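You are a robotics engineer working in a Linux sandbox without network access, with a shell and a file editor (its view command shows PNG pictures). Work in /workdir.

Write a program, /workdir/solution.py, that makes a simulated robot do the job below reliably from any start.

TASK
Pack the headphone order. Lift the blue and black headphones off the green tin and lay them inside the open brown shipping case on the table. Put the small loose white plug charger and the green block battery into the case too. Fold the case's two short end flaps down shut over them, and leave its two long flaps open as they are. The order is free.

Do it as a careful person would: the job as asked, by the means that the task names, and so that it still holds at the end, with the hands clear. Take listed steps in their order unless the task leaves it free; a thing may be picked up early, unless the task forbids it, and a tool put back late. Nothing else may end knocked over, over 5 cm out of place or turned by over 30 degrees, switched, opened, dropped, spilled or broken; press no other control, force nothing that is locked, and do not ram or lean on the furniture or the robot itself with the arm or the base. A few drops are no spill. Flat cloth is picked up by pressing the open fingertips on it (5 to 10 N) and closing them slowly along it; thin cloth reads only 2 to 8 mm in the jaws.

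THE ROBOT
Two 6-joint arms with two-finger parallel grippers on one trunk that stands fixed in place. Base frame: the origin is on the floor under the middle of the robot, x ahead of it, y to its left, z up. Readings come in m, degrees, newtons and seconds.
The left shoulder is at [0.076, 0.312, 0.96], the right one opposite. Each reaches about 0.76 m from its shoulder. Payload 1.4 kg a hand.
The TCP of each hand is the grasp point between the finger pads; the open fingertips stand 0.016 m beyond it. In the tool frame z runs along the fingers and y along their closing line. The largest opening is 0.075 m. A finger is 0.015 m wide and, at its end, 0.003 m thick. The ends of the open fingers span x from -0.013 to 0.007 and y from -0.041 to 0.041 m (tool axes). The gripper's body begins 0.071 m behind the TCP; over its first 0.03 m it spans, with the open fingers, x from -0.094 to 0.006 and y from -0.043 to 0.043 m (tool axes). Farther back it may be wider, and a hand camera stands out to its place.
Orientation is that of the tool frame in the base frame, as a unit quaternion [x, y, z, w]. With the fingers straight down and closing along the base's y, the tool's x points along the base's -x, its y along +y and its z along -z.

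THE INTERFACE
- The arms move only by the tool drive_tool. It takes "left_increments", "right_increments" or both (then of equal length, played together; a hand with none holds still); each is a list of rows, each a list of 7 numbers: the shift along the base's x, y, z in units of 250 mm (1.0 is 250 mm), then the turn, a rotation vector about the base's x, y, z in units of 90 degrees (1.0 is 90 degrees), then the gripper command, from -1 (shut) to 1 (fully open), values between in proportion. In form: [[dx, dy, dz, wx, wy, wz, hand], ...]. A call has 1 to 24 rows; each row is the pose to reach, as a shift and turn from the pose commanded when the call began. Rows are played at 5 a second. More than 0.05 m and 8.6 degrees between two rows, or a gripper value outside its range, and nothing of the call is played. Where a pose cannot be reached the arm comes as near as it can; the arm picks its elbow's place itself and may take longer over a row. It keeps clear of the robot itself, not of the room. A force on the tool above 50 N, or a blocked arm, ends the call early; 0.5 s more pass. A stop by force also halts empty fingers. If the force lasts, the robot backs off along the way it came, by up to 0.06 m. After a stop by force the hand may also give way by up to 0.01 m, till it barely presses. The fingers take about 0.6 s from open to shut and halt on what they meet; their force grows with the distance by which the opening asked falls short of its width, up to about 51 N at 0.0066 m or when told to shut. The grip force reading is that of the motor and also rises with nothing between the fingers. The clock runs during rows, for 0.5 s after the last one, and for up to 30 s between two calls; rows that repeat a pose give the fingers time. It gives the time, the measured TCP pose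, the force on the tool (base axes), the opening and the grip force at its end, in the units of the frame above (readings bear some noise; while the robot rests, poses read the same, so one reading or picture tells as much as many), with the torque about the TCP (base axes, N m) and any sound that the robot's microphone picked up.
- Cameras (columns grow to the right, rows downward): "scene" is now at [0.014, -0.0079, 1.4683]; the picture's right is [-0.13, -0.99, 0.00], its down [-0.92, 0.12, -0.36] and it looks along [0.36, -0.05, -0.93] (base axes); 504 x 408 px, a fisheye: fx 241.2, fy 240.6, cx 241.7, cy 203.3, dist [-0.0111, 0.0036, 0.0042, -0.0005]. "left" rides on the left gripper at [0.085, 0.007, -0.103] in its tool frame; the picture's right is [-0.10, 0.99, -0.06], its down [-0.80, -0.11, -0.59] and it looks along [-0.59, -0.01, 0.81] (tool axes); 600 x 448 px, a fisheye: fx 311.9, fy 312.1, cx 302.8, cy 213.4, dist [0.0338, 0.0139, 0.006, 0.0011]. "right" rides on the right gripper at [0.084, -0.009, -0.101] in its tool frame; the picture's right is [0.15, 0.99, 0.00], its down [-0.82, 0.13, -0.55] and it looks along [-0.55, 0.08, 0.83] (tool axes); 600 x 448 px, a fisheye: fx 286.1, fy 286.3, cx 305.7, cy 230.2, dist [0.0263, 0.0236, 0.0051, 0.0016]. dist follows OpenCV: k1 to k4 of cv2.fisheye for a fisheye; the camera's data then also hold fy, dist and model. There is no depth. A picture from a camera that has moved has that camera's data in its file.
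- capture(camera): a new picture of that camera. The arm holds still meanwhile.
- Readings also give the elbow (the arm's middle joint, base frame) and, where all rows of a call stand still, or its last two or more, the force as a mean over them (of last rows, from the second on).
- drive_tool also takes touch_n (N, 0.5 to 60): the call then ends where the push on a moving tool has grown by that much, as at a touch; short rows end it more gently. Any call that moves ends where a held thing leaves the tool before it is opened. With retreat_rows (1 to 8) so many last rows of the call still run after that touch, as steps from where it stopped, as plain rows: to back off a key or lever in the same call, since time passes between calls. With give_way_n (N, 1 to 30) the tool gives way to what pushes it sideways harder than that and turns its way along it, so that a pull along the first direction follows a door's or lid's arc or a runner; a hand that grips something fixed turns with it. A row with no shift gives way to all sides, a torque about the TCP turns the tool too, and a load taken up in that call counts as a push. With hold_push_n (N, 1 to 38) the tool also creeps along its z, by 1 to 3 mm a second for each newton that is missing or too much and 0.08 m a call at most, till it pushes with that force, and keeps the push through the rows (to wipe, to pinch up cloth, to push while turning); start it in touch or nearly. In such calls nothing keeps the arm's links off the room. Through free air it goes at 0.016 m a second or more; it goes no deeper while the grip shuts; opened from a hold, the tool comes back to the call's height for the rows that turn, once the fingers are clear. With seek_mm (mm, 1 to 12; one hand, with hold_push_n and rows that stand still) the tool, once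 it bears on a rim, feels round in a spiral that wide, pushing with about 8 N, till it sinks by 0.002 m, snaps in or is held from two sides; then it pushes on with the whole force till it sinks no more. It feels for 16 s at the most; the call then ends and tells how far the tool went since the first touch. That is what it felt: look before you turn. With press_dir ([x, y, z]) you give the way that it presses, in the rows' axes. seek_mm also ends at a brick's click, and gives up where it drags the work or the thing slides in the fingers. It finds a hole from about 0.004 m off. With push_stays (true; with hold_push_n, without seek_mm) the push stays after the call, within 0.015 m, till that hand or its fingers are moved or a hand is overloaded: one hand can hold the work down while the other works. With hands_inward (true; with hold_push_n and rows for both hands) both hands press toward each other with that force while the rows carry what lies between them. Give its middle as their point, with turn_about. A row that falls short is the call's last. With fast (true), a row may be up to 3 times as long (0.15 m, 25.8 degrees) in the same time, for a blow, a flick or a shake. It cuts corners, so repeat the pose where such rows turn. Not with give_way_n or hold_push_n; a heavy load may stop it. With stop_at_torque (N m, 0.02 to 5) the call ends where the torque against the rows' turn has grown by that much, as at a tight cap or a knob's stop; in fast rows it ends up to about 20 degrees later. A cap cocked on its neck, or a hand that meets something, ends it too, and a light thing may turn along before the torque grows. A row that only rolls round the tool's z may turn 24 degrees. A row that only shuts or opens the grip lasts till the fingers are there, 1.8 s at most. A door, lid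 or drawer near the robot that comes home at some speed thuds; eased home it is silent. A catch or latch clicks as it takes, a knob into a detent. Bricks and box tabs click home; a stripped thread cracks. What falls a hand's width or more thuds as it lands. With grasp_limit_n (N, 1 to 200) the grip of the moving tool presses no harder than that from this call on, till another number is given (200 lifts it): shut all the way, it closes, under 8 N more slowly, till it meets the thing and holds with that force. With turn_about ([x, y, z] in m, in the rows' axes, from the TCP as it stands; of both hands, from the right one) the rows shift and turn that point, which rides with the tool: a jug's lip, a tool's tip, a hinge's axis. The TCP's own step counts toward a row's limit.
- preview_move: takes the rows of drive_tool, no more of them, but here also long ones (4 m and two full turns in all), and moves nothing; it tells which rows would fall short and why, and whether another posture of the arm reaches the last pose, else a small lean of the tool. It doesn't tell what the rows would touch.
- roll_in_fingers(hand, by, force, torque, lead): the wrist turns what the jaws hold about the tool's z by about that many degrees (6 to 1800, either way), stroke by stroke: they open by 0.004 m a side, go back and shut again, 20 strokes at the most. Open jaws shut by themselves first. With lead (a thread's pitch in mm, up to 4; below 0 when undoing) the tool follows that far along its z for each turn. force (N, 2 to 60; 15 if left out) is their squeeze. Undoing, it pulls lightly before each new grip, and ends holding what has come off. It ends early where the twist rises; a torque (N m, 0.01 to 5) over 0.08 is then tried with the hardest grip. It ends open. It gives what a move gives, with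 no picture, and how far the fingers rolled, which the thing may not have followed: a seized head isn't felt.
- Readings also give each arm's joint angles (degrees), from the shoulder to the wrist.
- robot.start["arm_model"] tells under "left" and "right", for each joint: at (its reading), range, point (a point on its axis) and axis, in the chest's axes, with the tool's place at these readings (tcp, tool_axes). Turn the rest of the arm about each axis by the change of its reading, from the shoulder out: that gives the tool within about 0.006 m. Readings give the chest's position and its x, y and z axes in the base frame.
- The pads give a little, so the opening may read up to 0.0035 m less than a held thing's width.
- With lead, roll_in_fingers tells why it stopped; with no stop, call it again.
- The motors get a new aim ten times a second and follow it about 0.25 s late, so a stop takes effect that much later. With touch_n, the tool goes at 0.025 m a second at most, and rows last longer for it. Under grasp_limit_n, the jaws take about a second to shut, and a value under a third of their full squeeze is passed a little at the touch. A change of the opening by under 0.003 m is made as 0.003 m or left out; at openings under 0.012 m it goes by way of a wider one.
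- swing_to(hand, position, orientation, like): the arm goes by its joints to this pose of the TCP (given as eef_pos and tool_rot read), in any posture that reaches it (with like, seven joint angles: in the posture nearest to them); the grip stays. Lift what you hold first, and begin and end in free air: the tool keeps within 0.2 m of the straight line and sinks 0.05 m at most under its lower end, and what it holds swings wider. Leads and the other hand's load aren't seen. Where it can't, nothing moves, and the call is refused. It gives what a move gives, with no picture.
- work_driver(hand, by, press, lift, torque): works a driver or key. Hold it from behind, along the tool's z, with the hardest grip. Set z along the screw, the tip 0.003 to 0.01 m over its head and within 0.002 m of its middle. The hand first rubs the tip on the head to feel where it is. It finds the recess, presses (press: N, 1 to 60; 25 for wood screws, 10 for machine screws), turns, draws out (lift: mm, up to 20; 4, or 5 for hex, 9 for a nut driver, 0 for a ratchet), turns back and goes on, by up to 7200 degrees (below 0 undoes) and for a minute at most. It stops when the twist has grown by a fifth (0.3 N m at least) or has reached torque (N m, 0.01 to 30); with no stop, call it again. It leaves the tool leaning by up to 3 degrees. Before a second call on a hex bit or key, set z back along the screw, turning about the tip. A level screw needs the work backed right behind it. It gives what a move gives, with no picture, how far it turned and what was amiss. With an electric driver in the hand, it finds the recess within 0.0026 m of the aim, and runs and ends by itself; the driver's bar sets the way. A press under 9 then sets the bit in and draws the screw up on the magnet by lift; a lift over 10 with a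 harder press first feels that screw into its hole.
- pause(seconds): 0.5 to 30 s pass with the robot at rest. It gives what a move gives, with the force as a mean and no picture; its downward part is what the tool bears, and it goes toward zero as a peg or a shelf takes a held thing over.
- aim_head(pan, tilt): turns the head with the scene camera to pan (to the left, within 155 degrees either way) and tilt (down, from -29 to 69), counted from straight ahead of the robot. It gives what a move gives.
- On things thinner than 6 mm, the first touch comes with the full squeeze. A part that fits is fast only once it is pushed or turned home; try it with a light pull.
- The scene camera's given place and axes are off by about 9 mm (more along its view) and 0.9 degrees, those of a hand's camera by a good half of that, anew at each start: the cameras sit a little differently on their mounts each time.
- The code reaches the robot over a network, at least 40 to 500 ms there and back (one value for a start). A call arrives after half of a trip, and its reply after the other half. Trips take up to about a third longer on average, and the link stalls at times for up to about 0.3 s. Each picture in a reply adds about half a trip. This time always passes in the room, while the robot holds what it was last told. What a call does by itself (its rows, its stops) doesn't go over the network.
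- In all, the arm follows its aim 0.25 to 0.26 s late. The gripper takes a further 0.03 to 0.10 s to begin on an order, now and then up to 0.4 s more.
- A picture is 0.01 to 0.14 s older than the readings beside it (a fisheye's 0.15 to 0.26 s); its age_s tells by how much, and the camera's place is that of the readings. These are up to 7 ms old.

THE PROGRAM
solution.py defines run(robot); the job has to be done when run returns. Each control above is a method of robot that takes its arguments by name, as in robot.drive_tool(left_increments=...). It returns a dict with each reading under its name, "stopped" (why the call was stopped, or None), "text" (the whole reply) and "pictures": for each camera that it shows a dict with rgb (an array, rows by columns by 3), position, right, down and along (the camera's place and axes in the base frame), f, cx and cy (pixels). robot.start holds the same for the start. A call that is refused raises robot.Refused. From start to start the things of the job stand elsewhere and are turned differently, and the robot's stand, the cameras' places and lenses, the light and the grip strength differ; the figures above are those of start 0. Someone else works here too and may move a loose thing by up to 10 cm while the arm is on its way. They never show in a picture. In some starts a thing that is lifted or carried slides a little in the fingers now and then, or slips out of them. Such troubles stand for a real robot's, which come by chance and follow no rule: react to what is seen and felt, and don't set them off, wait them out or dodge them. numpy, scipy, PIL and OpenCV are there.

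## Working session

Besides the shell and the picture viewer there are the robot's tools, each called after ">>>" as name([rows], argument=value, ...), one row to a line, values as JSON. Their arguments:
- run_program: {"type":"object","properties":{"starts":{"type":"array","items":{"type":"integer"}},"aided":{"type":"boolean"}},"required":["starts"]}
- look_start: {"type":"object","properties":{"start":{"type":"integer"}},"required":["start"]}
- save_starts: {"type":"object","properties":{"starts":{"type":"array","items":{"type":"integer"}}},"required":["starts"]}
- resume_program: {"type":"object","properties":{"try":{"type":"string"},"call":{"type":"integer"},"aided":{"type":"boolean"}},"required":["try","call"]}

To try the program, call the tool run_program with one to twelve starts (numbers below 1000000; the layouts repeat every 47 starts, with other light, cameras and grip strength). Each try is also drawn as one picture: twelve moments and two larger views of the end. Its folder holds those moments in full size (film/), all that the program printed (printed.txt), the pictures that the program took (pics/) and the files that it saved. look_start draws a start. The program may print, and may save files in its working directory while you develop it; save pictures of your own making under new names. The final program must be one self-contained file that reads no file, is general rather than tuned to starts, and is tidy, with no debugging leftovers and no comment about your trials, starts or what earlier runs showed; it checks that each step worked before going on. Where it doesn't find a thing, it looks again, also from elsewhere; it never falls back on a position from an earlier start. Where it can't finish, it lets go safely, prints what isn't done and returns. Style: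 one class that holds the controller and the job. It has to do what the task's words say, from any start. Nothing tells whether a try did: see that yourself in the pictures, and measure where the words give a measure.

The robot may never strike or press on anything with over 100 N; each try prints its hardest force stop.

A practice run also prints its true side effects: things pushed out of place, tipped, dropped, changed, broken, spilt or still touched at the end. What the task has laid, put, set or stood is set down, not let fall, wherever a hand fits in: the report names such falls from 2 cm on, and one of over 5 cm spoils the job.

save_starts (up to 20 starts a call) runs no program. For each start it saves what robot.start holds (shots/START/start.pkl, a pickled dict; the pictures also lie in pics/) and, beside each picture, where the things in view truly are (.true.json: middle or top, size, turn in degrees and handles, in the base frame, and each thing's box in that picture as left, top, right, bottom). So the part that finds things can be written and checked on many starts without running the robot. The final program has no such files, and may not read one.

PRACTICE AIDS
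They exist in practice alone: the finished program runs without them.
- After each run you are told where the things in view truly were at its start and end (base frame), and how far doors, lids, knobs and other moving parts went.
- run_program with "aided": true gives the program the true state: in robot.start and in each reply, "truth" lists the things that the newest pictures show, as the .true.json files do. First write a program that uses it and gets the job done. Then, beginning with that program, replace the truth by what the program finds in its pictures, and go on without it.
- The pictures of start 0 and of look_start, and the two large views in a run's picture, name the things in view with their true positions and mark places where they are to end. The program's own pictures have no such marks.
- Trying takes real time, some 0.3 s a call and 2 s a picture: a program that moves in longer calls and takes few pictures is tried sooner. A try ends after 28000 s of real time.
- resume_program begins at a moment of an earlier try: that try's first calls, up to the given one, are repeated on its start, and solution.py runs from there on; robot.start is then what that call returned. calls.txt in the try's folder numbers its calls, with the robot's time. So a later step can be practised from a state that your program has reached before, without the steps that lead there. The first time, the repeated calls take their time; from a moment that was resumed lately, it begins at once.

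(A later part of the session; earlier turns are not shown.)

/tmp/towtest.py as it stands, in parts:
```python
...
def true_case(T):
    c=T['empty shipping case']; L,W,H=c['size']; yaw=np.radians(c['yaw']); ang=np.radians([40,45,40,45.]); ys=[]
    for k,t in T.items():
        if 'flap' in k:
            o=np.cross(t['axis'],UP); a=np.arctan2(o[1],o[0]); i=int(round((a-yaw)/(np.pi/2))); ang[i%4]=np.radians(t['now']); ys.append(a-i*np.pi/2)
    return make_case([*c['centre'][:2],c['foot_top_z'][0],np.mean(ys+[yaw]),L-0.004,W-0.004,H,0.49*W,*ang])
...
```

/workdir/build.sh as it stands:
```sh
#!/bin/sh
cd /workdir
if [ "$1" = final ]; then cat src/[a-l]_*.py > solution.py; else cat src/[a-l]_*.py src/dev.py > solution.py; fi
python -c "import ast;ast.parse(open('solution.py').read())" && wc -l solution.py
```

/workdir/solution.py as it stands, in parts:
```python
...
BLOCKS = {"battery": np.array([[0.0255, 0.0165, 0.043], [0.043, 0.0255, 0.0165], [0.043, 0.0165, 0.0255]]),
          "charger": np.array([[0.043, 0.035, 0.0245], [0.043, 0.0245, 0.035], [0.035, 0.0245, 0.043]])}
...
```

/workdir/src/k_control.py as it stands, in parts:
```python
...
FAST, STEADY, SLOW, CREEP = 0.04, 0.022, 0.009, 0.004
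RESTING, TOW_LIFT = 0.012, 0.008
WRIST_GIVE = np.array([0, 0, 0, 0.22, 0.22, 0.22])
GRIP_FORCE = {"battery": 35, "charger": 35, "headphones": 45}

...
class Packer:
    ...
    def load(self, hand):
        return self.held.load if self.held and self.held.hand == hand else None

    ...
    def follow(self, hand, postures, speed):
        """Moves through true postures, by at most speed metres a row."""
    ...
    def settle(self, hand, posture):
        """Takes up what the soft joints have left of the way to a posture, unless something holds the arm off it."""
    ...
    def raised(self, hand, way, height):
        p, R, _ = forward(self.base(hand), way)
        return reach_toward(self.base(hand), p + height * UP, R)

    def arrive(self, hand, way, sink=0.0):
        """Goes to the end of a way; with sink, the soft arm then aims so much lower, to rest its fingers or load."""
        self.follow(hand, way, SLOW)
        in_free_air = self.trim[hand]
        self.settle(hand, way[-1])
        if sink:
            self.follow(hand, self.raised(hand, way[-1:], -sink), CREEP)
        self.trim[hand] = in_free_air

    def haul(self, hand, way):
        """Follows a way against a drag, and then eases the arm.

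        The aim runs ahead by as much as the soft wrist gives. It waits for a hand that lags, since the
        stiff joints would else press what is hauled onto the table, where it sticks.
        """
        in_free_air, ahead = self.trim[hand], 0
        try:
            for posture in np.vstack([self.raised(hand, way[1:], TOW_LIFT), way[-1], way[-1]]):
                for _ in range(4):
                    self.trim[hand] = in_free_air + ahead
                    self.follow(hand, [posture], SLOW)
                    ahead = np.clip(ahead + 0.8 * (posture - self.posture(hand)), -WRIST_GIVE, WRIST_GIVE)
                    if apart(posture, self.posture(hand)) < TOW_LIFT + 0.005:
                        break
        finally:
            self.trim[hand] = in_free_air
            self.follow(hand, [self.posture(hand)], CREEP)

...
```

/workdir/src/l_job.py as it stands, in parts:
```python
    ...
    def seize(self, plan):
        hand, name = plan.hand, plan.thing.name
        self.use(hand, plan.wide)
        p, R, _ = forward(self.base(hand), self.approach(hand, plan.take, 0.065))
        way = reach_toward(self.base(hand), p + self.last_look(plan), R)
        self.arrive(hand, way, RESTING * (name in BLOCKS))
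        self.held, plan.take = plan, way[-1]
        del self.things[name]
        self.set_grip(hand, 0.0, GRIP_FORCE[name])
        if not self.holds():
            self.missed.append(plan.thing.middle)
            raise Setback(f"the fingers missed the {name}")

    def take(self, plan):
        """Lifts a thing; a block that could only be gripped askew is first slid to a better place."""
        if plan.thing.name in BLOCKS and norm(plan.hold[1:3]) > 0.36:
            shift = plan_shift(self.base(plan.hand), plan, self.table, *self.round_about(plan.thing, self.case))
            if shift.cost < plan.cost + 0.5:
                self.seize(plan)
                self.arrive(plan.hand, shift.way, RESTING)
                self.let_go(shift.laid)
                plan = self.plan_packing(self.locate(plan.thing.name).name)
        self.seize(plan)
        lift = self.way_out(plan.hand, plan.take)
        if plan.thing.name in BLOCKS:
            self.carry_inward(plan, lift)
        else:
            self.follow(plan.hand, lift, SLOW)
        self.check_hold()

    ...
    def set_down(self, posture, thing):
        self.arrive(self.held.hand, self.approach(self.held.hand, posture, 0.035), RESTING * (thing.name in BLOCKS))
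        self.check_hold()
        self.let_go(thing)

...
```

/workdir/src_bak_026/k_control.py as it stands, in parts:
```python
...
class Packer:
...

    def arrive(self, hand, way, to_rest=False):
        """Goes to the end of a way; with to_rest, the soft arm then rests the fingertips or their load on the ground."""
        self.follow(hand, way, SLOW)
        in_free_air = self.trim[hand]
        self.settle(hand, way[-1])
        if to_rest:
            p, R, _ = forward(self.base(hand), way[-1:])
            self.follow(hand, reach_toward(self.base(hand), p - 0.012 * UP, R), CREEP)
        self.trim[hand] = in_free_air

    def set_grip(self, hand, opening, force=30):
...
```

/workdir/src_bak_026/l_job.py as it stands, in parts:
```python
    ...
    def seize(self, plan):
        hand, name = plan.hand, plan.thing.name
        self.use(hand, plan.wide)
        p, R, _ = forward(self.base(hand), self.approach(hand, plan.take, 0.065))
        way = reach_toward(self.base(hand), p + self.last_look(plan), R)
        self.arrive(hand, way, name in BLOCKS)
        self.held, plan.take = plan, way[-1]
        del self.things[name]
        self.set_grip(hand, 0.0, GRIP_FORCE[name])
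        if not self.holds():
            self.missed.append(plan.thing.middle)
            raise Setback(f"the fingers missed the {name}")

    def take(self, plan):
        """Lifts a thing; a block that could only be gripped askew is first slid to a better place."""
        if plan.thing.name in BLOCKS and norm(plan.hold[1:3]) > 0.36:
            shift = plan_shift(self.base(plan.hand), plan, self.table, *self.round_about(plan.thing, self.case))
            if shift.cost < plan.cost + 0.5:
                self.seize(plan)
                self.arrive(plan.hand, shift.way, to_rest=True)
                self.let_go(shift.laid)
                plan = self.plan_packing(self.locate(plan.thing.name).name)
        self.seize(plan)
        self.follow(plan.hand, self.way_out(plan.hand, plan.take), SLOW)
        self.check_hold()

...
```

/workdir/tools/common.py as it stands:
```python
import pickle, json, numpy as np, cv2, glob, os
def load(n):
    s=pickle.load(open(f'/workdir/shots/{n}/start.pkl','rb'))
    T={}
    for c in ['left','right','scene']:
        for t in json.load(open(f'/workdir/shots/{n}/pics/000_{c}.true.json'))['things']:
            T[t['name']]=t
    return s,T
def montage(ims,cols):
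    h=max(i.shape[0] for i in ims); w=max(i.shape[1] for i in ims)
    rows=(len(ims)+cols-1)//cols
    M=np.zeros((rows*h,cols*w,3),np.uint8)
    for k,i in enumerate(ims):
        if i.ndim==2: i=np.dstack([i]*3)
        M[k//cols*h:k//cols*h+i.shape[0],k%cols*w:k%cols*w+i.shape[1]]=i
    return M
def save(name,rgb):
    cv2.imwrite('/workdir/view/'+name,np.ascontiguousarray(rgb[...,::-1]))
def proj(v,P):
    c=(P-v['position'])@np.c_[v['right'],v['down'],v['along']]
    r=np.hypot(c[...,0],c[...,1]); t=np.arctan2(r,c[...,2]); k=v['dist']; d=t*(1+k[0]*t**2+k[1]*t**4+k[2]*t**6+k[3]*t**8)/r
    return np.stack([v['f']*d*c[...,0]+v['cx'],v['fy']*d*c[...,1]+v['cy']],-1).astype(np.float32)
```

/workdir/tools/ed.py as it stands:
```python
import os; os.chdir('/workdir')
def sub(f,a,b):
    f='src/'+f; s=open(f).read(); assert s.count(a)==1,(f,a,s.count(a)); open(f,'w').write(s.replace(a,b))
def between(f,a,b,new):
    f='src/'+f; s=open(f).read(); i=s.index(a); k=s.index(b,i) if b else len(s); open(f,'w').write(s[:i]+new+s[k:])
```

```bash
cd /workdir; python - <<'E'
exec(open('/workdir/tools/ed.py').read())
between('k_control.py','    def arrive(self','    def haul(self','''    def arrive(self, hand, way, to_rest=False):
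        """Goes to the end of a way; with to_rest, the soft arm then rests the fingertips or their load there."""
        self.follow(hand, way, SLOW)
        in_free_air = self.trim[hand]
        self.settle(hand, way[-1])
        if to_rest:
            self.follow(hand, self.raised(hand, way[-1:], -0.012), CREEP)
        self.trim[hand] = in_free_air

''')
sub('k_control.py','RESTING, TOW_LIFT = 0.012, 0.008\nWRIST_GIVE = np.array([0, 0, 0, 0.22, 0.22, 0.22])\n','TOW_LIFT, WRIST_GIVE = 0.008, np.array([0, 0, 0, 0.22, 0.22, 0.22])\n')
sub('l_job.py','self.arrive(hand, way, RESTING * (name in BLOCKS))','self.arrive(hand, way, name in BLOCKS)')
sub('l_job.py','self.arrive(plan.hand, shift.way, RESTING)','self.arrive(plan.hand, shift.way, to_rest=True)')
sub('l_job.py','RESTING * (thing.name in BLOCKS))','thing.name in BLOCKS)')
E
./build.sh; grep -n RESTING solution.py; cat tools/sm.sh
```

```text
2168 solution.py
#!/bin/sh
# summary log
grep -n -E "found \{name|last look|^! (last_look|play|check_hold|locate|plan_packing|travel|tow|stroke|confirm|check_case)|^< best_transfer|^> (pack|take|tow|stroke|look_closely)|capture (left|right)" /workdir/runs/$1/log.txt | sed -E 's/ v=\[[^]]*\]//; s/name=//; s/quality/q/; s/ +/ /g' | cut -c1-${2:-150}
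```

>>> run_program(starts=[209,187,107,115,124,138], aided=true)

```text
start 209: the program ran to its end; ended at 569 s after 280 calls; force stops 0; side effects: none; picture: runs/040_start209/film.png
truly, at the start (base frame, m): headphones middle [0.645, 0.224, 0.807], turned -89.0 degrees; case top [0.618, -0.118, 0.729], turned -168.0 degrees; plug charger middle [0.415, -0.267, 0.734], turned 123.0 degrees; empty shipping case middle [0.618, -0.118, 0.775], turned -168.0 degrees; block battery middle [0.398, -0.338, 0.746], turned 171.0 degrees; empty shipping case right flap middle [0.435, -0.158, 0.858], turned to 56.1 degrees (shut -90.0, open 60.0); empty shipping case left flap middle [0.769, -0.084, 0.881], turned to 15.0 degrees (shut -90.0, open 60.0); biscuit tin lid middle [0.644, 0.224, 0.767], turned -89.0 degrees; biscuit tin middle [0.644, 0.224, 0.747], turned -89.0 degrees; empty shipping case front flap middle [0.585, 0.031, 0.871], turned to 45.0 degrees (shut -90.0, open 60.0); empty shipping case back flap middle [0.651, -0.266, 0.87], turned to 45.1 degrees (shut -90.0, open 60.0); music player middle [0.711, 0.492, 0.73], turned -5.0 degrees; black speaker middle [0.813, 0.302, 0.748], turned -80.0 degrees
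truly, at the end (base frame, m): headphones middle [0.652, -0.073, 0.762], turned -33.0 degrees; case top [0.613, -0.102, 0.729], turned -164.0 degrees; plug charger middle [0.583, -0.157, 0.74], turned -70.0 degrees; empty shipping case middle [0.613, -0.102, 0.775], turned -164.0 degrees; block battery middle [0.635, -0.053, 0.752], turned 137.0 degrees; empty shipping case right flap middle [0.532, -0.124, 0.827], turned to -90.0 degrees (shut -90.0, open 60.0); empty shipping case left flap middle [0.694, -0.079, 0.827], turned to -90.0 degrees (shut -90.0, open 60.0)
truly, parts that move: empty shipping case right flap turns from -90 (shut) to 60 (open) degrees: 56.1 at the start, -90 to 57.3 on the way, -90 at the end; empty shipping case left flap turns from -90 (shut) to 60 (open) degrees: 15 at the start, -90 to 15.2 on the way, -90 at the end; empty shipping case front flap turns from -90 (shut) to 60 (open) degrees: 45 at the start, 45 to 46.1 on the way, 46.1 at the end; empty shipping case back flap turns from -90 (shut) to 60 (open) degrees: 45.1 at the start, 45.1 to 46.5 on the way, 46.5 at the end; music player minus button slides from 0 (shut) to 1 (open) mm: -0 at the start, -0 to -0 on the way, -0 at the end; music player plus button slides from 0 (shut) to 1 (open) mm: -0 at the start, -0 to -0 on the way, -0 at the end; music player play button slides from 0 (shut) to 1 (open) mm: -0 at the start, -0 to -0 on the way, -0 at the end; spray bottle trigger turns from 0 (shut) to 20 (open) degrees: -0 at the start, -0 to -0 on the way, -0 at the end
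The order is packed and the end flaps are shut.

start 187: the program ran to its end; ended at 670 s after 325 calls; force stops 0; side effects: none; picture: runs/040_start187/film.png
truly, at the start (base frame, m): headphones middle [0.357, 0.708, 0.909], turned -69.0 degrees; plug charger middle [0.741, 0.193, 0.822], turned 115.0 degrees; empty shipping case middle [0.553, 0.367, 0.871], turned -114.0 degrees; block battery middle [0.633, 0.125, 0.836], turned 160.0 degrees; empty shipping case right flap middle [0.479, 0.199, 0.995], turned to 16.7 degrees (shut -90.0, open 60.0); empty shipping case left flap middle [0.633, 0.55, 0.988], turned to 31.7 degrees (shut -90.0, open 60.0); empty shipping case front flap middle [0.389, 0.439, 0.984], turned to 45.0 degrees (shut -90.0, open 60.0); empty shipping case back flap middle [0.716, 0.295, 0.983], turned to 45.2 degrees (shut -90.0, open 60.0); biscuit tin lid middle [0.357, 0.708, 0.862], turned -69.0 degrees; granite tile middle [0.869, 0.52, 0.819], turned -69.0 degrees; biscuit tin middle [0.357, 0.708, 0.838], turned -69.0 degrees
truly, at the end (base frame, m): headphones middle [0.583, 0.4, 0.856], turned -26.0 degrees; case top [0.548, 0.373, 0.817], turned -112.0 degrees; plug charger middle [0.596, 0.417, 0.829], turned -156.0 degrees; empty shipping case middle [0.548, 0.373, 0.871], turned -112.0 degrees; block battery middle [0.513, 0.273, 0.842], turned 23.0 degrees; empty shipping case right flap middle [0.511, 0.281, 0.932], turned to -90.0 degrees (shut -90.0, open 60.0); empty shipping case left flap middle [0.584, 0.464, 0.932], turned to -90.0 degrees (shut -90.0, open 60.0); empty shipping case front flap middle [0.381, 0.439, 0.983], turned to 45.8 degrees (shut -90.0, open 60.0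)
truly, parts that move: empty shipping case right flap turns from -90 (shut) to 60 (open) degrees: 16.7 at the start, -90 to 19.8 on the way, -90 at the end; empty shipping case left flap turns from -90 (shut) to 60 (open) degrees: 31.7 at the start, -90 to 32 on the way, -90 at the end; empty shipping case front flap turns from -90 (shut) to 60 (open) degrees: 45 at the start, 45 to 45.8 on the way, 45.8 at the end; empty shipping case back flap turns from -90 (shut) to 60 (open) degrees: 45.2 at the start, 45.2 to 47.2 on the way, 47.2 at the end; music player play button slides from 0 (shut) to 1 (open) mm: -0 at the start, -0 to -0 on the way, -0 at the end; music player minus button slides from 0 (shut) to 1 (open) mm: -0 at the start, -0 to -0 on the way, -0 at the end; music player plus button slides from 0 (shut) to 1 (open) mm: -0 at the start, -0 to -0 on the way, -0 at the end
The order is packed and the end flaps are shut.

start 107: the program ran to its end; ended at 526 s after 232 calls; force stops 0; side effects: none; picture: runs/040_start107/film.png
truly, at the start (base frame, m): headphones middle [0.729, 0.263, 0.793], turned -83.0 degrees; case top [0.57, 0.015, 0.717], turned -9.0 degrees; empty shipping case middle [0.57, 0.015, 0.762], turned -9.0 degrees; block battery middle [0.472, -0.268, 0.735], turned 98.0 degrees; empty shipping case right flap middle [0.719, -0.008, 0.865], turned to 16.3 degrees (shut -90.0, open 60.0); empty shipping case left flap middle [0.419, 0.039, 0.864], turned to 19.0 degrees (shut -90.0, open 60.0); empty shipping case front flap middle [0.548, -0.13, 0.855], turned to 45.1 degrees (shut -90.0, open 60.0)
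truly, at the end (base frame, m): headphones middle [0.599, 0.026, 0.75], turned -18.0 degrees; case top [0.568, 0.021, 0.717], turned -8.0 degrees; plug charger middle [0.513, 0.099, 0.729], turned -111.0 degrees; empty shipping case middle [0.568, 0.021, 0.762], turned -8.0 degrees; block battery middle [0.609, 0.036, 0.74], turned 113.0 degrees; empty shipping case right flap middle [0.648, 0.009, 0.812], turned to -90.0 degrees (shut -90.0, open 60.0); empty shipping case left flap middle [0.488, 0.032, 0.812], turned to -90.0 degrees (shut -90.0, open 60.0)
truly, parts that move: empty shipping case right flap turns from -90 (shut) to 60 (open) degrees: 16.3 at the start, -90 to 16.4 on the way, -90 at the end; empty shipping case left flap turns from -90 (shut) to 60 (open) degrees: 19 at the start, -90 to 19 on the way, -90 at the end; empty shipping case front flap turns from -90 (shut) to 60 (open) degrees: 45.1 at the start, 45.1 to 46.1 on the way, 46.1 at the end; empty shipping case back flap turns from -90 (shut) to 60 (open) degrees: 45.1 at the start, 45.1 to 46.1 on the way, 46.1 at the end; music player minus button slides from 0 (shut) to 1 (open) mm: -0 at the start, -0 to -0 on the way, -0 at the end; music player play button slides from 0 (shut) to 1 (open) mm: -0 at the start, -0 to -0 on the way, -0 at the end; sound meter power button slides from 0 (shut) to 1 (open) mm: -0 at the start, -0 to -0 on the way, -0 at the end; music player plus button slides from 0 (shut) to 1 (open) mm: -0 at the start, -0 to -0 on the way, -0 at the end
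The order is packed and the end flaps are shut.

start 115: the program ran to its end; ended at 594 s after 286 calls; force stops 0; side effects: none; picture: runs/040_start115/film.png
truly, at the start (base frame, m): headphones middle [0.645, 0.224, 0.807], turned -89.0 degrees; case top [0.618, -0.118, 0.729], turned -168.0 degrees; plug charger middle [0.415, -0.267, 0.734], turned 123.0 degrees; empty shipping case middle [0.618, -0.118, 0.775], turned -168.0 degrees; block battery middle [0.398, -0.338, 0.746], turned 171.0 degrees; empty shipping case right flap middle [0.435, -0.158, 0.858], turned to 56.0 degrees (shut -90.0, open 60.0); empty shipping case left flap middle [0.769, -0.084, 0.881], turned to 15.0 degrees (shut -90.0, open 60.0); biscuit tin lid middle [0.644, 0.224, 0.767], turned -89.0 degrees; biscuit tin middle [0.644, 0.224, 0.747], turned -89.0 degrees; empty shipping case front flap middle [0.585, 0.031, 0.871], turned to 45.0 degrees (shut -90.0, open 60.0); empty shipping case back flap middle [0.651, -0.266, 0.871], turned to 45.0 degrees (shut -90.0, open 60.0); music player middle [0.711, 0.492, 0.73], turned -5.0 degrees; black speaker middle [0.813, 0.302, 0.748], turned -80.0 degrees
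truly, at the end (base frame, m): headphones middle [0.577, -0.125, 0.762], turned 167.0 degrees; case top [0.613, -0.11, 0.729], turned -164.0 degrees; plug charger middle [0.688, -0.109, 0.74], turned -180.0 degrees; empty shipping case middle [0.613, -0.11, 0.775], turned -164.0 degrees; block battery middle [0.609, -0.062, 0.752], turned 155.0 degrees; empty shipping case right flap middle [0.532, -0.133, 0.827], turned to -90.0 degrees (shut -90.0, open 60.0); empty shipping case left flap middle [0.693, -0.087, 0.827], turned to -90.0 degrees (shut -90.0, open 60.0)
truly, parts that move: empty shipping case right flap turns from -90 (shut) to 60 (open) degrees: 56 at the start, -90 to 57.8 on the way, -90 at the end; empty shipping case left flap turns from -90 (shut) to 60 (open) degrees: 15 at the start, -90 to 15.1 on the way, -90 at the end; empty shipping case front flap turns from -90 (shut) to 60 (open) degrees: 45 at the start, 45 to 45.8 on the way, 45.8 at the end; empty shipping case back flap turns from -90 (shut) to 60 (open) degrees: 45 at the start, 45 to 46.1 on the way, 46.1 at the end; music player minus button slides from 0 (shut) to 1 (open) mm: -0 at the start, -0 to -0 on the way, -0 at the end; music player plus button slides from 0 (shut) to 1 (open) mm: -0 at the start, -0 to -0 on the way, -0 at the end; music player play button slides from 0 (shut) to 1 (open) mm: -0 at the start, -0 to -0 on the way, -0 at the end; spray bottle trigger turns from 0 (shut) to 20 (open) degrees: -0 at the start, -0 to -0 on the way, -0 at the end
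Setback: the charger cannot be seen where expected.
Setback: the fingers missed the flap.
The order is packed and the end flaps are shut.

start 124: the program ran to its end; ended at 806 s after 349 calls; force stops 0; side effects: case front was changed; picture: runs/040_start124/film.png
truly, at the start (base frame, m): headphones middle [0.629, 0.617, 0.911], turned -89.0 degrees; case top [0.543, 0.272, 0.815], turned -3.0 degrees; plug charger middle [0.622, 0.028, 0.822], turned -28.0 degrees; empty shipping case middle [0.543, 0.272, 0.871], turned -3.0 degrees; block battery middle [0.584, -0.057, 0.834], turned -13.0 degrees; empty shipping case right flap middle [0.736, 0.261, 1.0], turned to 19.0 degrees (shut -90.0, open 60.0); empty shipping case left flap middle [0.315, 0.284, 0.974], turned to 56.1 degrees (shut -90.0, open 60.0); empty shipping case back flap middle [0.553, 0.457, 0.988], turned to 45.2 degrees (shut -90.0, open 60.0); biscuit tin lid middle [0.628, 0.617, 0.862], turned -89.0 degrees; biscuit tin middle [0.628, 0.617, 0.838], turned -89.0 degrees; empty shipping case front flap middle [0.533, 0.086, 0.989], turned to 45.2 degrees (shut -90.0, open 60.0)
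truly, at the end (base frame, m): headphones middle [0.599, 0.285, 0.856], turned -37.0 degrees; plug charger middle [0.459, 0.346, 0.829], turned 101.0 degrees; empty shipping case middle [0.545, 0.269, 0.871], turned -2.0 degrees; block battery middle [0.567, 0.252, 0.841], turned -31.0 degrees; empty shipping case right flap middle [0.647, 0.265, 0.935], turned to -90.0 degrees (shut -90.0, open 60.0); empty shipping case left flap middle [0.442, 0.274, 0.935], turned to -90.0 degrees (shut -90.0, open 60.0)
truly, parts that move: empty shipping case right flap turns from -90 (shut) to 60 (open) degrees: 19 at the start, -90 to 19.3 on the way, -90 at the end; empty shipping case left flap turns from -90 (shut) to 60 (open) degrees: 56.1 at the start, -90 to 56.1 on the way, -90 at the end; empty shipping case back flap turns from -90 (shut) to 60 (open) degrees: 45.2 at the start, 45.2 to 46.9 on the way, 46.9 at the end; empty shipping case front flap turns from -90 (shut) to 60 (open) degrees: 45.2 at the start, 45.2 to 58.5 on the way, 58.5 at the end; music player minus button slides from 0 (shut) to 1 (open) mm: -0 at the start, -0 to -0 on the way, -0 at the end; music player plus button slides from 0 (shut) to 1 (open) mm: -0 at the start, -0 to -0 on the way, -0 at the end; music player play button slides from 0 (shut) to 1 (open) mm: -0 at the start, -0 to -0 on the way, -0 at the end
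Setback: the case has been moved.
Setback: the charger cannot be seen where expected.
The order is packed and the end flaps are shut.

start 138: the program ran to its end; ended at 478 s after 248 calls; force stops 0; side effects: charger was dropped, not set down; plug charger was let fall 25 cm into its place; picture: runs/040_start138/film.png
truly, at the start (base frame, m): headphones middle [0.635, 0.594, 0.899], turned -83.0 degrees; case top [0.545, 0.196, 0.806], turned 167.0 degrees; plug charger middle [0.455, -0.032, 0.813], turned 156.0 degrees; empty shipping case middle [0.545, 0.196, 0.861], turned 167.0 degrees; block battery middle [0.376, -0.035, 0.825], turned -137.0 degrees; empty shipping case right flap middle [0.355, 0.241, 0.985], turned to 23.9 degrees (shut -90.0, open 60.0); empty shipping case left flap middle [0.724, 0.154, 0.988], turned to 15.0 degrees (shut -90.0, open 60.0); empty shipping case back flap middle [0.503, 0.019, 0.975], turned to 45.3 degrees (shut -90.0, open 60.0); empty shipping case front flap middle [0.587, 0.373, 0.976], turned to 45.1 degrees (shut -90.0, open 60.0); biscuit tin lid middle [0.634, 0.593, 0.852], turned -83.0 degrees; biscuit tin middle [0.634, 0.593, 0.828], turned -83.0 degrees
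truly, at the end (base frame, m): headphones middle [0.598, 0.185, 0.847], turned -107.0 degrees; case top [0.542, 0.184, 0.806], turned 164.0 degrees; plug charger middle [0.492, 0.211, 0.819], turned -144.0 degrees; empty shipping case middle [0.542, 0.184, 0.861], turned 164.0 degrees; block battery middle [0.577, 0.186, 0.832], turned 152.0 degrees; empty shipping case right flap middle [0.446, 0.211, 0.923], turned to -90.0 degrees (shut -90.0, open 60.0); empty shipping case left flap middle [0.639, 0.157, 0.923], turned to -90.0 degrees (shut -90.0, open 60.0)
truly, parts that move: empty shipping case right flap turns from -90 (shut) to 60 (open) degrees: 23.9 at the start, -90 to 23.9 on the way, -90 at the end; empty shipping case left flap turns from -90 (shut) to 60 (open) degrees: 15 at the start, -90 to 15.3 on the way, -90 at the end; empty shipping case back flap turns from -90 (shut) to 60 (open) degrees: 45.3 at the start, 45.3 to 48.1 on the way, 48.1 at the end; empty shipping case front flap turns from -90 (shut) to 60 (open) degrees: 45.1 at the start, 45.1 to 46.2 on the way, 46.2 at the end; music player minus button slides from 0 (shut) to 1 (open) mm: -0 at the start, -0 to -0 on the way, -0 at the end; music player play button slides from 0 (shut) to 1 (open) mm: -0 at the start, -0 to -0 on the way, -0 at the end
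Setback: stopped in row 24 (left hand): the held thing left the tool; the commanded pose is now the measured one.
The order is packed and the end flaps are shut.
```

```bash
cd /workdir; grep -n -E "^> (pack|take|tow|stroke|fold|seize|set_down|let_go|recover|carry_inward)|^!|^< best_transfer|last look" runs/040_start138/log.txt | sed -E 's/ v=\[[^]]*\]//; s/ +/ /g' | cut -c1-130 | uniq | head -40; awk '/^> pack charger/{n++} n==1' runs/040_start138/log.txt | awk '/^> seize/{p=1} p' | grep -E "^   #|^> (set_grip|arrive|carry|set_down|approach|travel)" | cut -c1-130 | tail -22
```

```text
97:> pack battery
109:< best_transfer {hand=left cost=0.474} 0.4s
128:< best_transfer {hand=left cost=0.079} 0.9s
130:> take {hand=left cost=0.079}
131:> seize {hand=left cost=0.079}
154: last look {name=battery u=[ 0.369 -0.043 0.812 -2.367 1.086] quality=1.097 stance=0 close=1}
170:> carry_inward {hand=left cost=0.079} <(11, 6)>
176:> set_down [-0.173 0.862 1.181 0.671 -0.119 0.237] {name=battery}
199:> let_go {name=battery}
216:> pack charger
228:< best_transfer {hand=left cost=0.550} 0.5s
255:< best_transfer {hand=left cost=4.278} 1.7s
257:> take {hand=left cost=4.278}
258:> seize {hand=left cost=4.278}
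276: last look {name=charger u=[ 0.462 -0.04 0.808 -3.475 1.035] quality=0.902 stance=0 close=1}
292:> carry_inward {hand=left cost=4.278} <(11, 6)>
296:! carry_inward stopped in row 24 (left hand): the held thing left the tool; the commanded pose is now the measured one
297:! take stopped in row 24 (left hand): the held thing left the tool; the commanded pose is now the measured one
298:! pack stopped in row 24 (left hand): the held thing left the tool; the commanded pose is now the measured one
299:> recover
308:> pack charger
321:> pack headphones
352:< best_transfer {hand=left cost=0.799} 0.5s
354:> take {hand=left cost=0.799}
355:> seize {hand=left cost=0.799}
371: last look {name=headphones u=[ 0.619 0.58 0.812 -0.02 1.23 ] quality=0.777 stance=0 close=1}
383:> set_down [-0.302 0.822 1.148 0.854 -0.025 -0.091] {name=headphones}
409:> let_go {name=headphones}
426:> fold 0
427:> stroke 0
471:> tow [ 0.522 0.206 0.805 -0.667]
595:> tow [ 0.545 0.194 0.805 -0.239]
655:> fold 2
656:> stroke 2
710:> stroke 2
> approach left [-0.812  0.997  0.991  0.858  0.515 -0.561] 0.065
> travel left [-1.044  1.081  0.536  1.253  0.939 -0.728]
   #79 left 16 t 179.8 [0.4227, -0.0898, 0.9327] F [-3.8, 9.7, -1.6] open 0.0749 0.0  
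   #81 capture scene
   #82 left 9 t 183.4 [0.4267, -0.067, 0.8643] F [6.5, -11.6, -0.5] open 0.0749 0.2  
   #83 left 1 t 184.2 [0.4289, -0.0678, 0.8707] F [5.8, -11.6, 0.4] open 0.0749 0.1  
   #85 capture left
> arrive left <(5, 6)> True
   #86 left 8 t 187.6 [0.4631, -0.037, 0.8308] F [2.3, -3.2, 1.2] open 0.0749 0.0  
   #87 left 1 t 188.4 [0.463, -0.0366, 0.8285] F [3.2, -4.6, 0.7] open 0.0749 0.1  
   #88 left 1 t 189.2 [0.4623, -0.0348, 0.8282] F [-1.6, 1.0, -0.1] open 0.0749 0.0  
   #89 left 4 t 190.5 [0.4623, -0.0349, 0.8264] F [-0.6, -1.2, 4.9] open 0.0749 0.0  
> set_grip left 0.000 35
   #90 left 3 t 192.9 [0.4647, -0.0378, 0.8237] F [1.4, -1.5, 4.4] open 0.0472 31.8  
> carry_inward {hand=left cost=4.278} <(11, 6)>
   #91 left 23 t 199.2 [0.4478, -0.1094, 0.9669] F [-3.5, 7.6, -5.2] open 0.0472 31.0  
   #92 left 24 t 204.4 [0.5186, 0.1407, 1.0841] F [5.8, -2.1, 5.4] open 0.0242 0.0 stopped in row 24 (left hand): the held thing l
> set_grip left 0.000 35
   #94 left 3 t 207.1 [0.5186, 0.1399, 1.0839] F [1.3, 0.0, 1.7] open 0.0 41.2  
> travel left [ 1.309 -0.611  1.484  1.431  0.     0.   ]
   #95 left 19 t 211.5 [0.1056, 0.462, 1.1849] F [-2.7, 1.1, -0.6] open 0.0 40.1  
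   #97 capture scene
```

```bash
cd /workdir/tools; cat > t_fl.py <<'E'
from lib import *
D=pickle.load(open(f'/workdir/runs/{sys.argv[1]}/views.pkl','rb')); last=None
for d in D:
    c=true_case(d['T']); s=(np.degrees(c.v[8:]).round().astype(int).tolist(),(c.v[:2]*200).round().astype(int).tolist(),int(np.degrees(c.v[3]).round()))
    if s!=last: print(d['n'],d['camera'],s[0],c.v[:2],s[2])
    last=s
E
python t_fl.py 040_start124; cd ..; grep -n -E "^> (pack|take|tow|stroke|fold|seize|set_down|let_go|recover|carry_inward|return_case|bend)|^!|capture" runs/040_start124/log.txt | sed -E 's/ v=\[[^]]*\]//; s/ +/ /g; s/capture //' | cut -c1-70 | awk '/#/{printf " %s%s", $2,substr($3,1,1); next} {printf "\n%s",$0}' | head -70
```

```text
6 scene [19, 45, 56, 45] [0.543 0.272] -3
67 scene [19, 46, 51, 46] [0.532 0.343] -10
125 scene [19, 46, 51, 46] [0.481 0.35 ] -30
149 left [19, 46, 51, 55] [0.487 0.367] -28
207 scene [19, 46, 51, 57] [0.49 0.37] -28
219 left [19, 46, 51, 58] [0.488 0.372] -28
267 scene [0, 46, 51, 58] [0.488 0.372] -28
270 scene [-22, 46, 51, 58] [0.488 0.372] -28
273 scene [-46, 46, 51, 58] [0.488 0.372] -28
276 scene [-53, 46, 52, 58] [0.488 0.372] -28
297 scene [-90, 46, 52, 58] [0.494 0.374] -27
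323 scene [-90, 47, 46, 58] [0.544 0.269] -2
332 scene [-90, 47, 29, 58] [0.544 0.269] -2
335 scene [-90, 47, 5, 58] [0.544 0.269] -2
338 scene [-90, 47, -20, 58] [0.544 0.269] -2
341 scene [-90, 47, -45, 58] [0.544 0.269] -2
349 scene [-90, 47, -90, 58] [0.545 0.269] -2
 #6s #9l #12l #15l #20r #24r #28r #31r #34r #38l #41l
91:> pack battery
468:> tow [ 0.533 0.346 0.815 -0.164] #45s #67s
562:> take {hand=left cost=0.239}
563:> seize {hand=left cost=0.239} #72s #76l
598:> carry_inward {hand=left cost=0.239} <(10, 6)>
605:> set_down [ 0.173 0.575 1.759 0.21 -0.554 0.674] {name=battery} #87s
632:> let_go {name=battery} #99l
649:> pack charger
1186:> tow [ 0.485 0.357 0.815 -0.521] #103s #125s
1288:> take {hand=left cost=5.143}
1292:> seize {hand=left cost=5.143} #130s #134l
1341:> let_go {name=charger} #149l #152l
1405:> seize {hand=left cost=0.193} #155s
1414:! approach the case has been moved
1415:! seize the case has been moved
1416:! take the case has been moved
1417:! pack the case has been moved
1418:> recover #160s
1426:> pack charger #163r #167r
1485:> take {hand=left cost=0.129}
1486:> seize {hand=left cost=0.129} #173s #177l
1510:! last_look the charger cannot be seen where expected
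1511:! seize the charger cannot be seen where expected
1512:! take the charger cannot be seen where expected
1513:! pack the charger cannot be seen where expected
1514:> recover #183s
1524:> pack charger #186r #189r
1582:> take {hand=left cost=0.388}
1583:> seize {hand=left cost=0.388} #194s #198l
1617:> carry_inward {hand=left cost=0.388} <(14, 6)>
1623:> set_down [ 0.256 0.432 1.972 0.315 0.616 -0.961] {name=charger} #207s
1650:> let_go {name=charger} #219l
1667:> pack headphones #222l #225l
1699:> take {hand=left cost=2.171}
1700:> seize {hand=left cost=2.171} #228s #232l
1729:> set_down [ 0.168 0.174 2.458 -0.504 0.234 -0.095] {name=headpho #240s
1756:> let_go {name=headphones} #253l
1773:> fold 0
1774:> stroke 0 #260s #267s #270s #273s #276s #282s
1838:> stroke 0 #286s #297s
1876:> return_case
1877:> tow [ 0.544 0.273 0.815 -0.06 ] #301s #323s
1939:> fold 2
1940:> stroke 2 #327s #332s #335s #338s #341s #349s
```

```bash
cd /workdir; cat src/b_geom.py | sed -n 1,208p; cat tools/t_gap.py
```

```text
# ---------------------------------------------------------------- shapes and clearances
# The arm is a set of balls (x, y, z, radius); obstacles are boxes (middle, axes, half sizes).
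FINGER_BALLS = np.array([
    [-0.002, 0.001, 0.011, 0.005], [-0.004, 0.001, 0.000, 0.008], [-0.001, 0.003, -0.016, 0.008],
    [-0.018, 0.002, -0.017, 0.008], [-0.004, 0.007, -0.034, 0.011], [-0.022, 0.008, -0.034, 0.011],
    [-0.040, 0.005, -0.039, 0.011], [-0.008, 0.017, -0.060, 0.016], [-0.030, 0.018, -0.060, 0.016],
    [-0.057, 0.010, -0.060, 0.015], [-0.081, 0.005, -0.062, 0.013]])
BODY_BALLS = np.array(
    [[x, y, -0.080, 0.016] for x in (-0.080, -0.056, -0.032, -0.008) for y in (-0.028, 0.028)]
    + [[-0.044, 0, z, 0.032] for z in (-0.100, -0.135, -0.170)]
    + [[x, 0, -0.120, 0.012] for x in (0.0, 0.02, 0.04, 0.06)] + [[0.086, 0, -0.111, 0.026]])
FINGERS = 2 * len(FINGER_BALLS)
FINGERTIP = np.array([-0.002, 0.0, 0.016])
CARD = 0.002


def hand_balls(opening):
    finger = FINGER_BALLS + [0, opening / 2, 0, 0]
    return np.vstack([finger, finger * [1, -1, 1, 1], BODY_BALLS])


def arm_balls(base, q, opening, load=None):
    """Middles and radii of the balls of the fingers, hand, arm and load, in this order."""
    p, R, (shoulder, elbow, wrist, centre, axis) = forward(base, q)
    links = [(centre - 0.068 * axis, 0.040), ((centre + wrist) / 2, 0.036), (wrist, 0.042)]
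    links += [(wrist + t * (elbow - wrist), 0.042) for t in (0.2, 0.4, 0.6, 0.8, 1.0)]
    links.append((elbow + 0.25 * (shoulder - elbow), 0.040))
    balls = hand_balls(opening)
    middles = [p[..., None, :] + balls[:, :3] @ np.swapaxes(R, -1, -2), np.stack([c for c, _ in links], -2)]
    radii = [balls[:, 3], [r for _, r in links]]
    if load is not None:
        middles.append(p[..., None, :] + load[:, :3] @ np.swapaxes(R, -1, -2))
        radii.append(load[:, 3])
    return np.concatenate(middles, -2), np.concatenate(radii)


def box_distance(points, boxes):
    """Signed distance from points to the nearest of the boxes."""
    flat = np.ascontiguousarray(points.reshape(-1, 3).T, np.float32)
    best = np.full(flat.shape[1], 9.0, np.float32)
    for middle, axes, half in boxes:
        d = np.abs(axes.T.astype(np.float32) @ flat - (middle @ axes).astype(np.float32)[:, None])
        d -= np.asarray(half, np.float32)[:, None]
        inside = np.minimum(d.max(0), 0)
        np.maximum(d, 0, out=d)
        np.minimum(best, np.sqrt(np.einsum("ij,ij->j", d, d)) + inside, out=best)
    return best.reshape(points.shape[:-1])


def clearance(base, q, opening, boxes, load=None):
    middles, radii = arm_balls(base, q, opening, load)
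    return (box_distance(middles, boxes) - radii).min(-1)


def hidden(eye, points, boxes, slack=0.0):
    """Whether a box lies between the eye and each point, more than slack before the point."""
    ray = points - eye
    end = 1 - slack / norm(ray)
    blocked = np.zeros(ray.shape[:-1], bool)
    for middle, axes, half in boxes:
        origin, direction = (eye - middle) @ axes, ray @ axes + 1e-12
        mid, span = -origin / direction, np.asarray(half) / np.abs(direction)
        near, far = (mid - span).max(-1), (mid + span).min(-1)
        blocked |= (near < far) & (far > 0) & (near < end)
    return blocked


def make_case(v):
    """The case from (x, y, table height, yaw, length, width, height, flap length, four flap angles).

    Flaps 0 and 2 are the short ones. A flap's angle is 0 upright and -90 degrees when shut.
    """
    v = np.array(v, float)
    case = Rec(v=v, foot=v[:3], table=v[2], yaw=v[3], size=v[4:7], rim=v[2] + v[6],
               axes=yaw_matrix(v[3]), flaps=[])
    for i in range(4):
        out, side = heading(v[3] + i * np.pi / 2), heading(v[3] + (i + 1) * np.pi / 2)
        wall, corner = v[:3] + out * v[4 + i % 2] / 2, v[5 - i % 2] / 2
        case.flaps.append(Rec(
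            out=out, side=side, wall=wall, corner=corner, length=v[7], angle=v[8 + i],
            half=0.985 * corner - (0 if i % 2 else 2 * CARD),
            hinge=wall + UP * v[6] + CARD * (2 * UP if i % 2 else 0.3 * out),
            up=np.sin(v[8 + i]) * out + np.cos(v[8 + i]) * UP))
    return case


def flap_box(flap):
    axes = np.column_stack([flap.side, flap.up, np.cross(flap.side, flap.up)])
    return flap.hinge + flap.up * flap.length / 2, axes, (flap.half, flap.length / 2, CARD)


def wall_boxes(case):
    height = case.size[2] / 2
    return [(f.wall + UP * height, np.column_stack([f.out, f.side, UP]), (CARD, f.corner, height))
            for f in case.flaps]


def case_boxes(case, without=None):
    return wall_boxes(case) + [flap_box(f) for i, f in enumerate(case.flaps) if i != without]


def table_box(height):
    return np.array([0.0, 0.0, height - 0.5]), np.eye(3), (3.0, 3.0, 0.5)


TRUNK = [(np.array([0.02, 0.0, 0.86]), np.eye(3), (0.14, 0.42, 0.045)),
         (np.array([-0.05, 0.0, 1.3]), np.eye(3), (0.13, 0.08, 0.4))]
TRUNK += [(TURRET[hand] - 0.02 * UP, np.eye(3), (0.06, 0.05, 0.06)) for hand in HANDS]


# ---------------------------------------------------------------- paths in joint space
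JOINT_LEVER = np.array([0.5, 0.5, 0.4, 0.25, 0.2, 0.13])


def joint_steps(a, b, step):
    count = int(norm((b - a) * JOINT_LEVER) / step) + 2
    return a + np.linspace(0, 1, count)[:, None] * (b - a)


def plan_path(base, start, goal, opening, boxes, load, margin):
    """Corners of a clear path between two postures (a lazily checked road map), or None."""
    ends = np.array([start, goal])
    at_ends = clearance(base, ends, opening, boxes, load)

    def clear(q):
        away = norm((q[:, None] - ends) * JOINT_LEVER)
        wanted = np.minimum((at_ends - 0.004 + 0.12 * away).min(1), margin)
        return clearance(base, q, opening, boxes, load) > wanted

    if clear(joint_steps(start, goal, 0.01)).all():
        return ends
    rng = np.random.default_rng(0)
    for count, spread in ((120, 0.07), (300, 0.14)):
        t = np.clip(rng.uniform(-0.3, 1.3, (count, 1)), 0, 1)
        nodes = start + t * (goal - start) + rng.normal(0, spread, (count, 6)) / np.maximum(JOINT_LEVER, 0.3)
        nodes[:, 1] -= rng.uniform(0, 6 * spread, count)
        nodes = np.clip(nodes, JOINT_LOW + 0.05, JOINT_HIGH - 0.05)
        nodes = np.vstack([ends, nodes[clear(nodes)]])
        length = norm((nodes[:, None] - nodes) * JOINT_LEVER) ** 1.3 + 0.02
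        checked = set()
        for _ in range(500):
            total, before = csgraph.dijkstra(length, indices=0, return_predecessors=True)
            if not np.isfinite(total[1]):
                break
            way = [1]
            while way[-1] != 0:
                way.append(before[way[-1]])
            for a, b in zip(way, way[1:]):
                if (a, b) not in checked and not clear(joint_steps(nodes[a], nodes[b], 0.01)).all():
                    length[a, b] = length[b, a] = 0
                    break
                checked.add((a, b))
            else:
                return nodes[way[::-1]]
    return None


def improve_path(way, toll, count=9):
    """Corners of a path with the same ends, closer together at its start, along which less toll adds up."""
    along = np.r_[0, np.cumsum(norm(np.diff(way, axis=0) * JOINT_LEVER))]
    way = np.column_stack([np.interp(along[-1] * np.linspace(0, 1, count) ** 1.5, along, joint) for joint in way.T])
    rng, parts = np.random.default_rng(0), np.linspace(1 / 12, 11 / 12, 6)[:, None, None, None]
    for spread in np.geomspace(0.03, 0.008, 12):
        for k in range(count - 2, 0, -1):
            noise = rng.normal(0, spread, (80, 6)) * np.linspace(0, 1, 80)[:, None] / JOINT_LEVER
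            corners = np.clip(way[k] + noise, JOINT_LOW, JOINT_HIGH)
            legs = way[[k - 1, k + 1], None] - corners
            way[k] = corners[(toll(corners + parts * legs) * norm(legs * JOINT_LEVER) ** 1.1).sum((0, 1)).argmin()]
    return way


# ---------------------------------------------------------------- cameras
def to_pixels(lens, c):
    """Fisheye pixels of points given in a camera's own axes."""
    r = np.maximum(np.hypot(c[..., 0], c[..., 1]), 1e-9)
    t = np.minimum(np.arctan2(r, c[..., 2]), 1.6)
    s, k = t * t, lens.dist
    scale = t * (1 + s * (k[0] + s * (k[1] + s * (k[2] + s * k[3])))) / r
    return c[..., :2] * scale[..., None] * lens.f + lens.centre


def project(view, points):
    return to_pixels(view.lens, (points - view.p) @ view.R)


def rays(view, pixels):
    m = (np.asarray(pixels, float) - view.lens.centre) / view.lens.f
    d = np.maximum(norm(m), 1e-9)
    t, k = d, view.lens.dist
    for _ in range(8):
        s = t * t
        t = d / (1 + s * (k[0] + s * (k[1] + s * (k[2] + s * k[3]))))
    return np.concatenate([m * (np.sin(t) / d)[..., None], np.cos(t)[..., None]], -1) @ view.R.T


def on_level(view, pixels, height):
    ray = rays(view, pixels)
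    return view.p + ray * ((height - view.p[2]) / np.minimum(ray[..., 2], -1e-3))[..., None]


def read_picture(picture):
    lens = Rec(f=np.array([picture["f"], picture.get("fy", picture["f"])]),
               centre=np.array([picture["cx"], picture["cy"]]), dist=np.array(picture["dist"]),
               size=np.array(picture["rgb"].shape[1::-1]))
    R = Rotation.from_matrix(np.column_stack([picture["right"], picture["down"], picture["along"]]))
    return Rec(lens=lens, rgb=np.asarray(picture["rgb"]), p=np.array(picture["position"], float), R=R.as_matrix())
from lib import *
run=sys.argv[1]; a,b=map(int,sys.argv[2:4])
D=pickle.load(open(f'/workdir/runs/{run}/views.pkl','rb')); J=pickle.load(open(f'/workdir/runs/{run}/joints.pkl','rb'))
cal=D[-1]['cal']
for j in J:
    if a<=j[0]<=b:
        d=[d for d in D if d['n']<j[0]][-1]; tc=true_case(d['T']); h=j[1]
        q=np.vstack([j[4],j[5]])+cal[h][:6]
        m,r=arm_balls(TURRET[h]+cal[h][6:9],q,0.075)
        o=[]
        for f in tc.flaps:
            g=box_distance(m,[flap_box(f)])-r; i,k=np.unravel_index(g.argmin(),g.shape); o.append('%4.0f(r%d b%d)'%(g.min()*1000,i,k))
        print(j[0],h,len(j[4]),*o,np.degrees(tc.v[8:]).round(),d['n'])
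```

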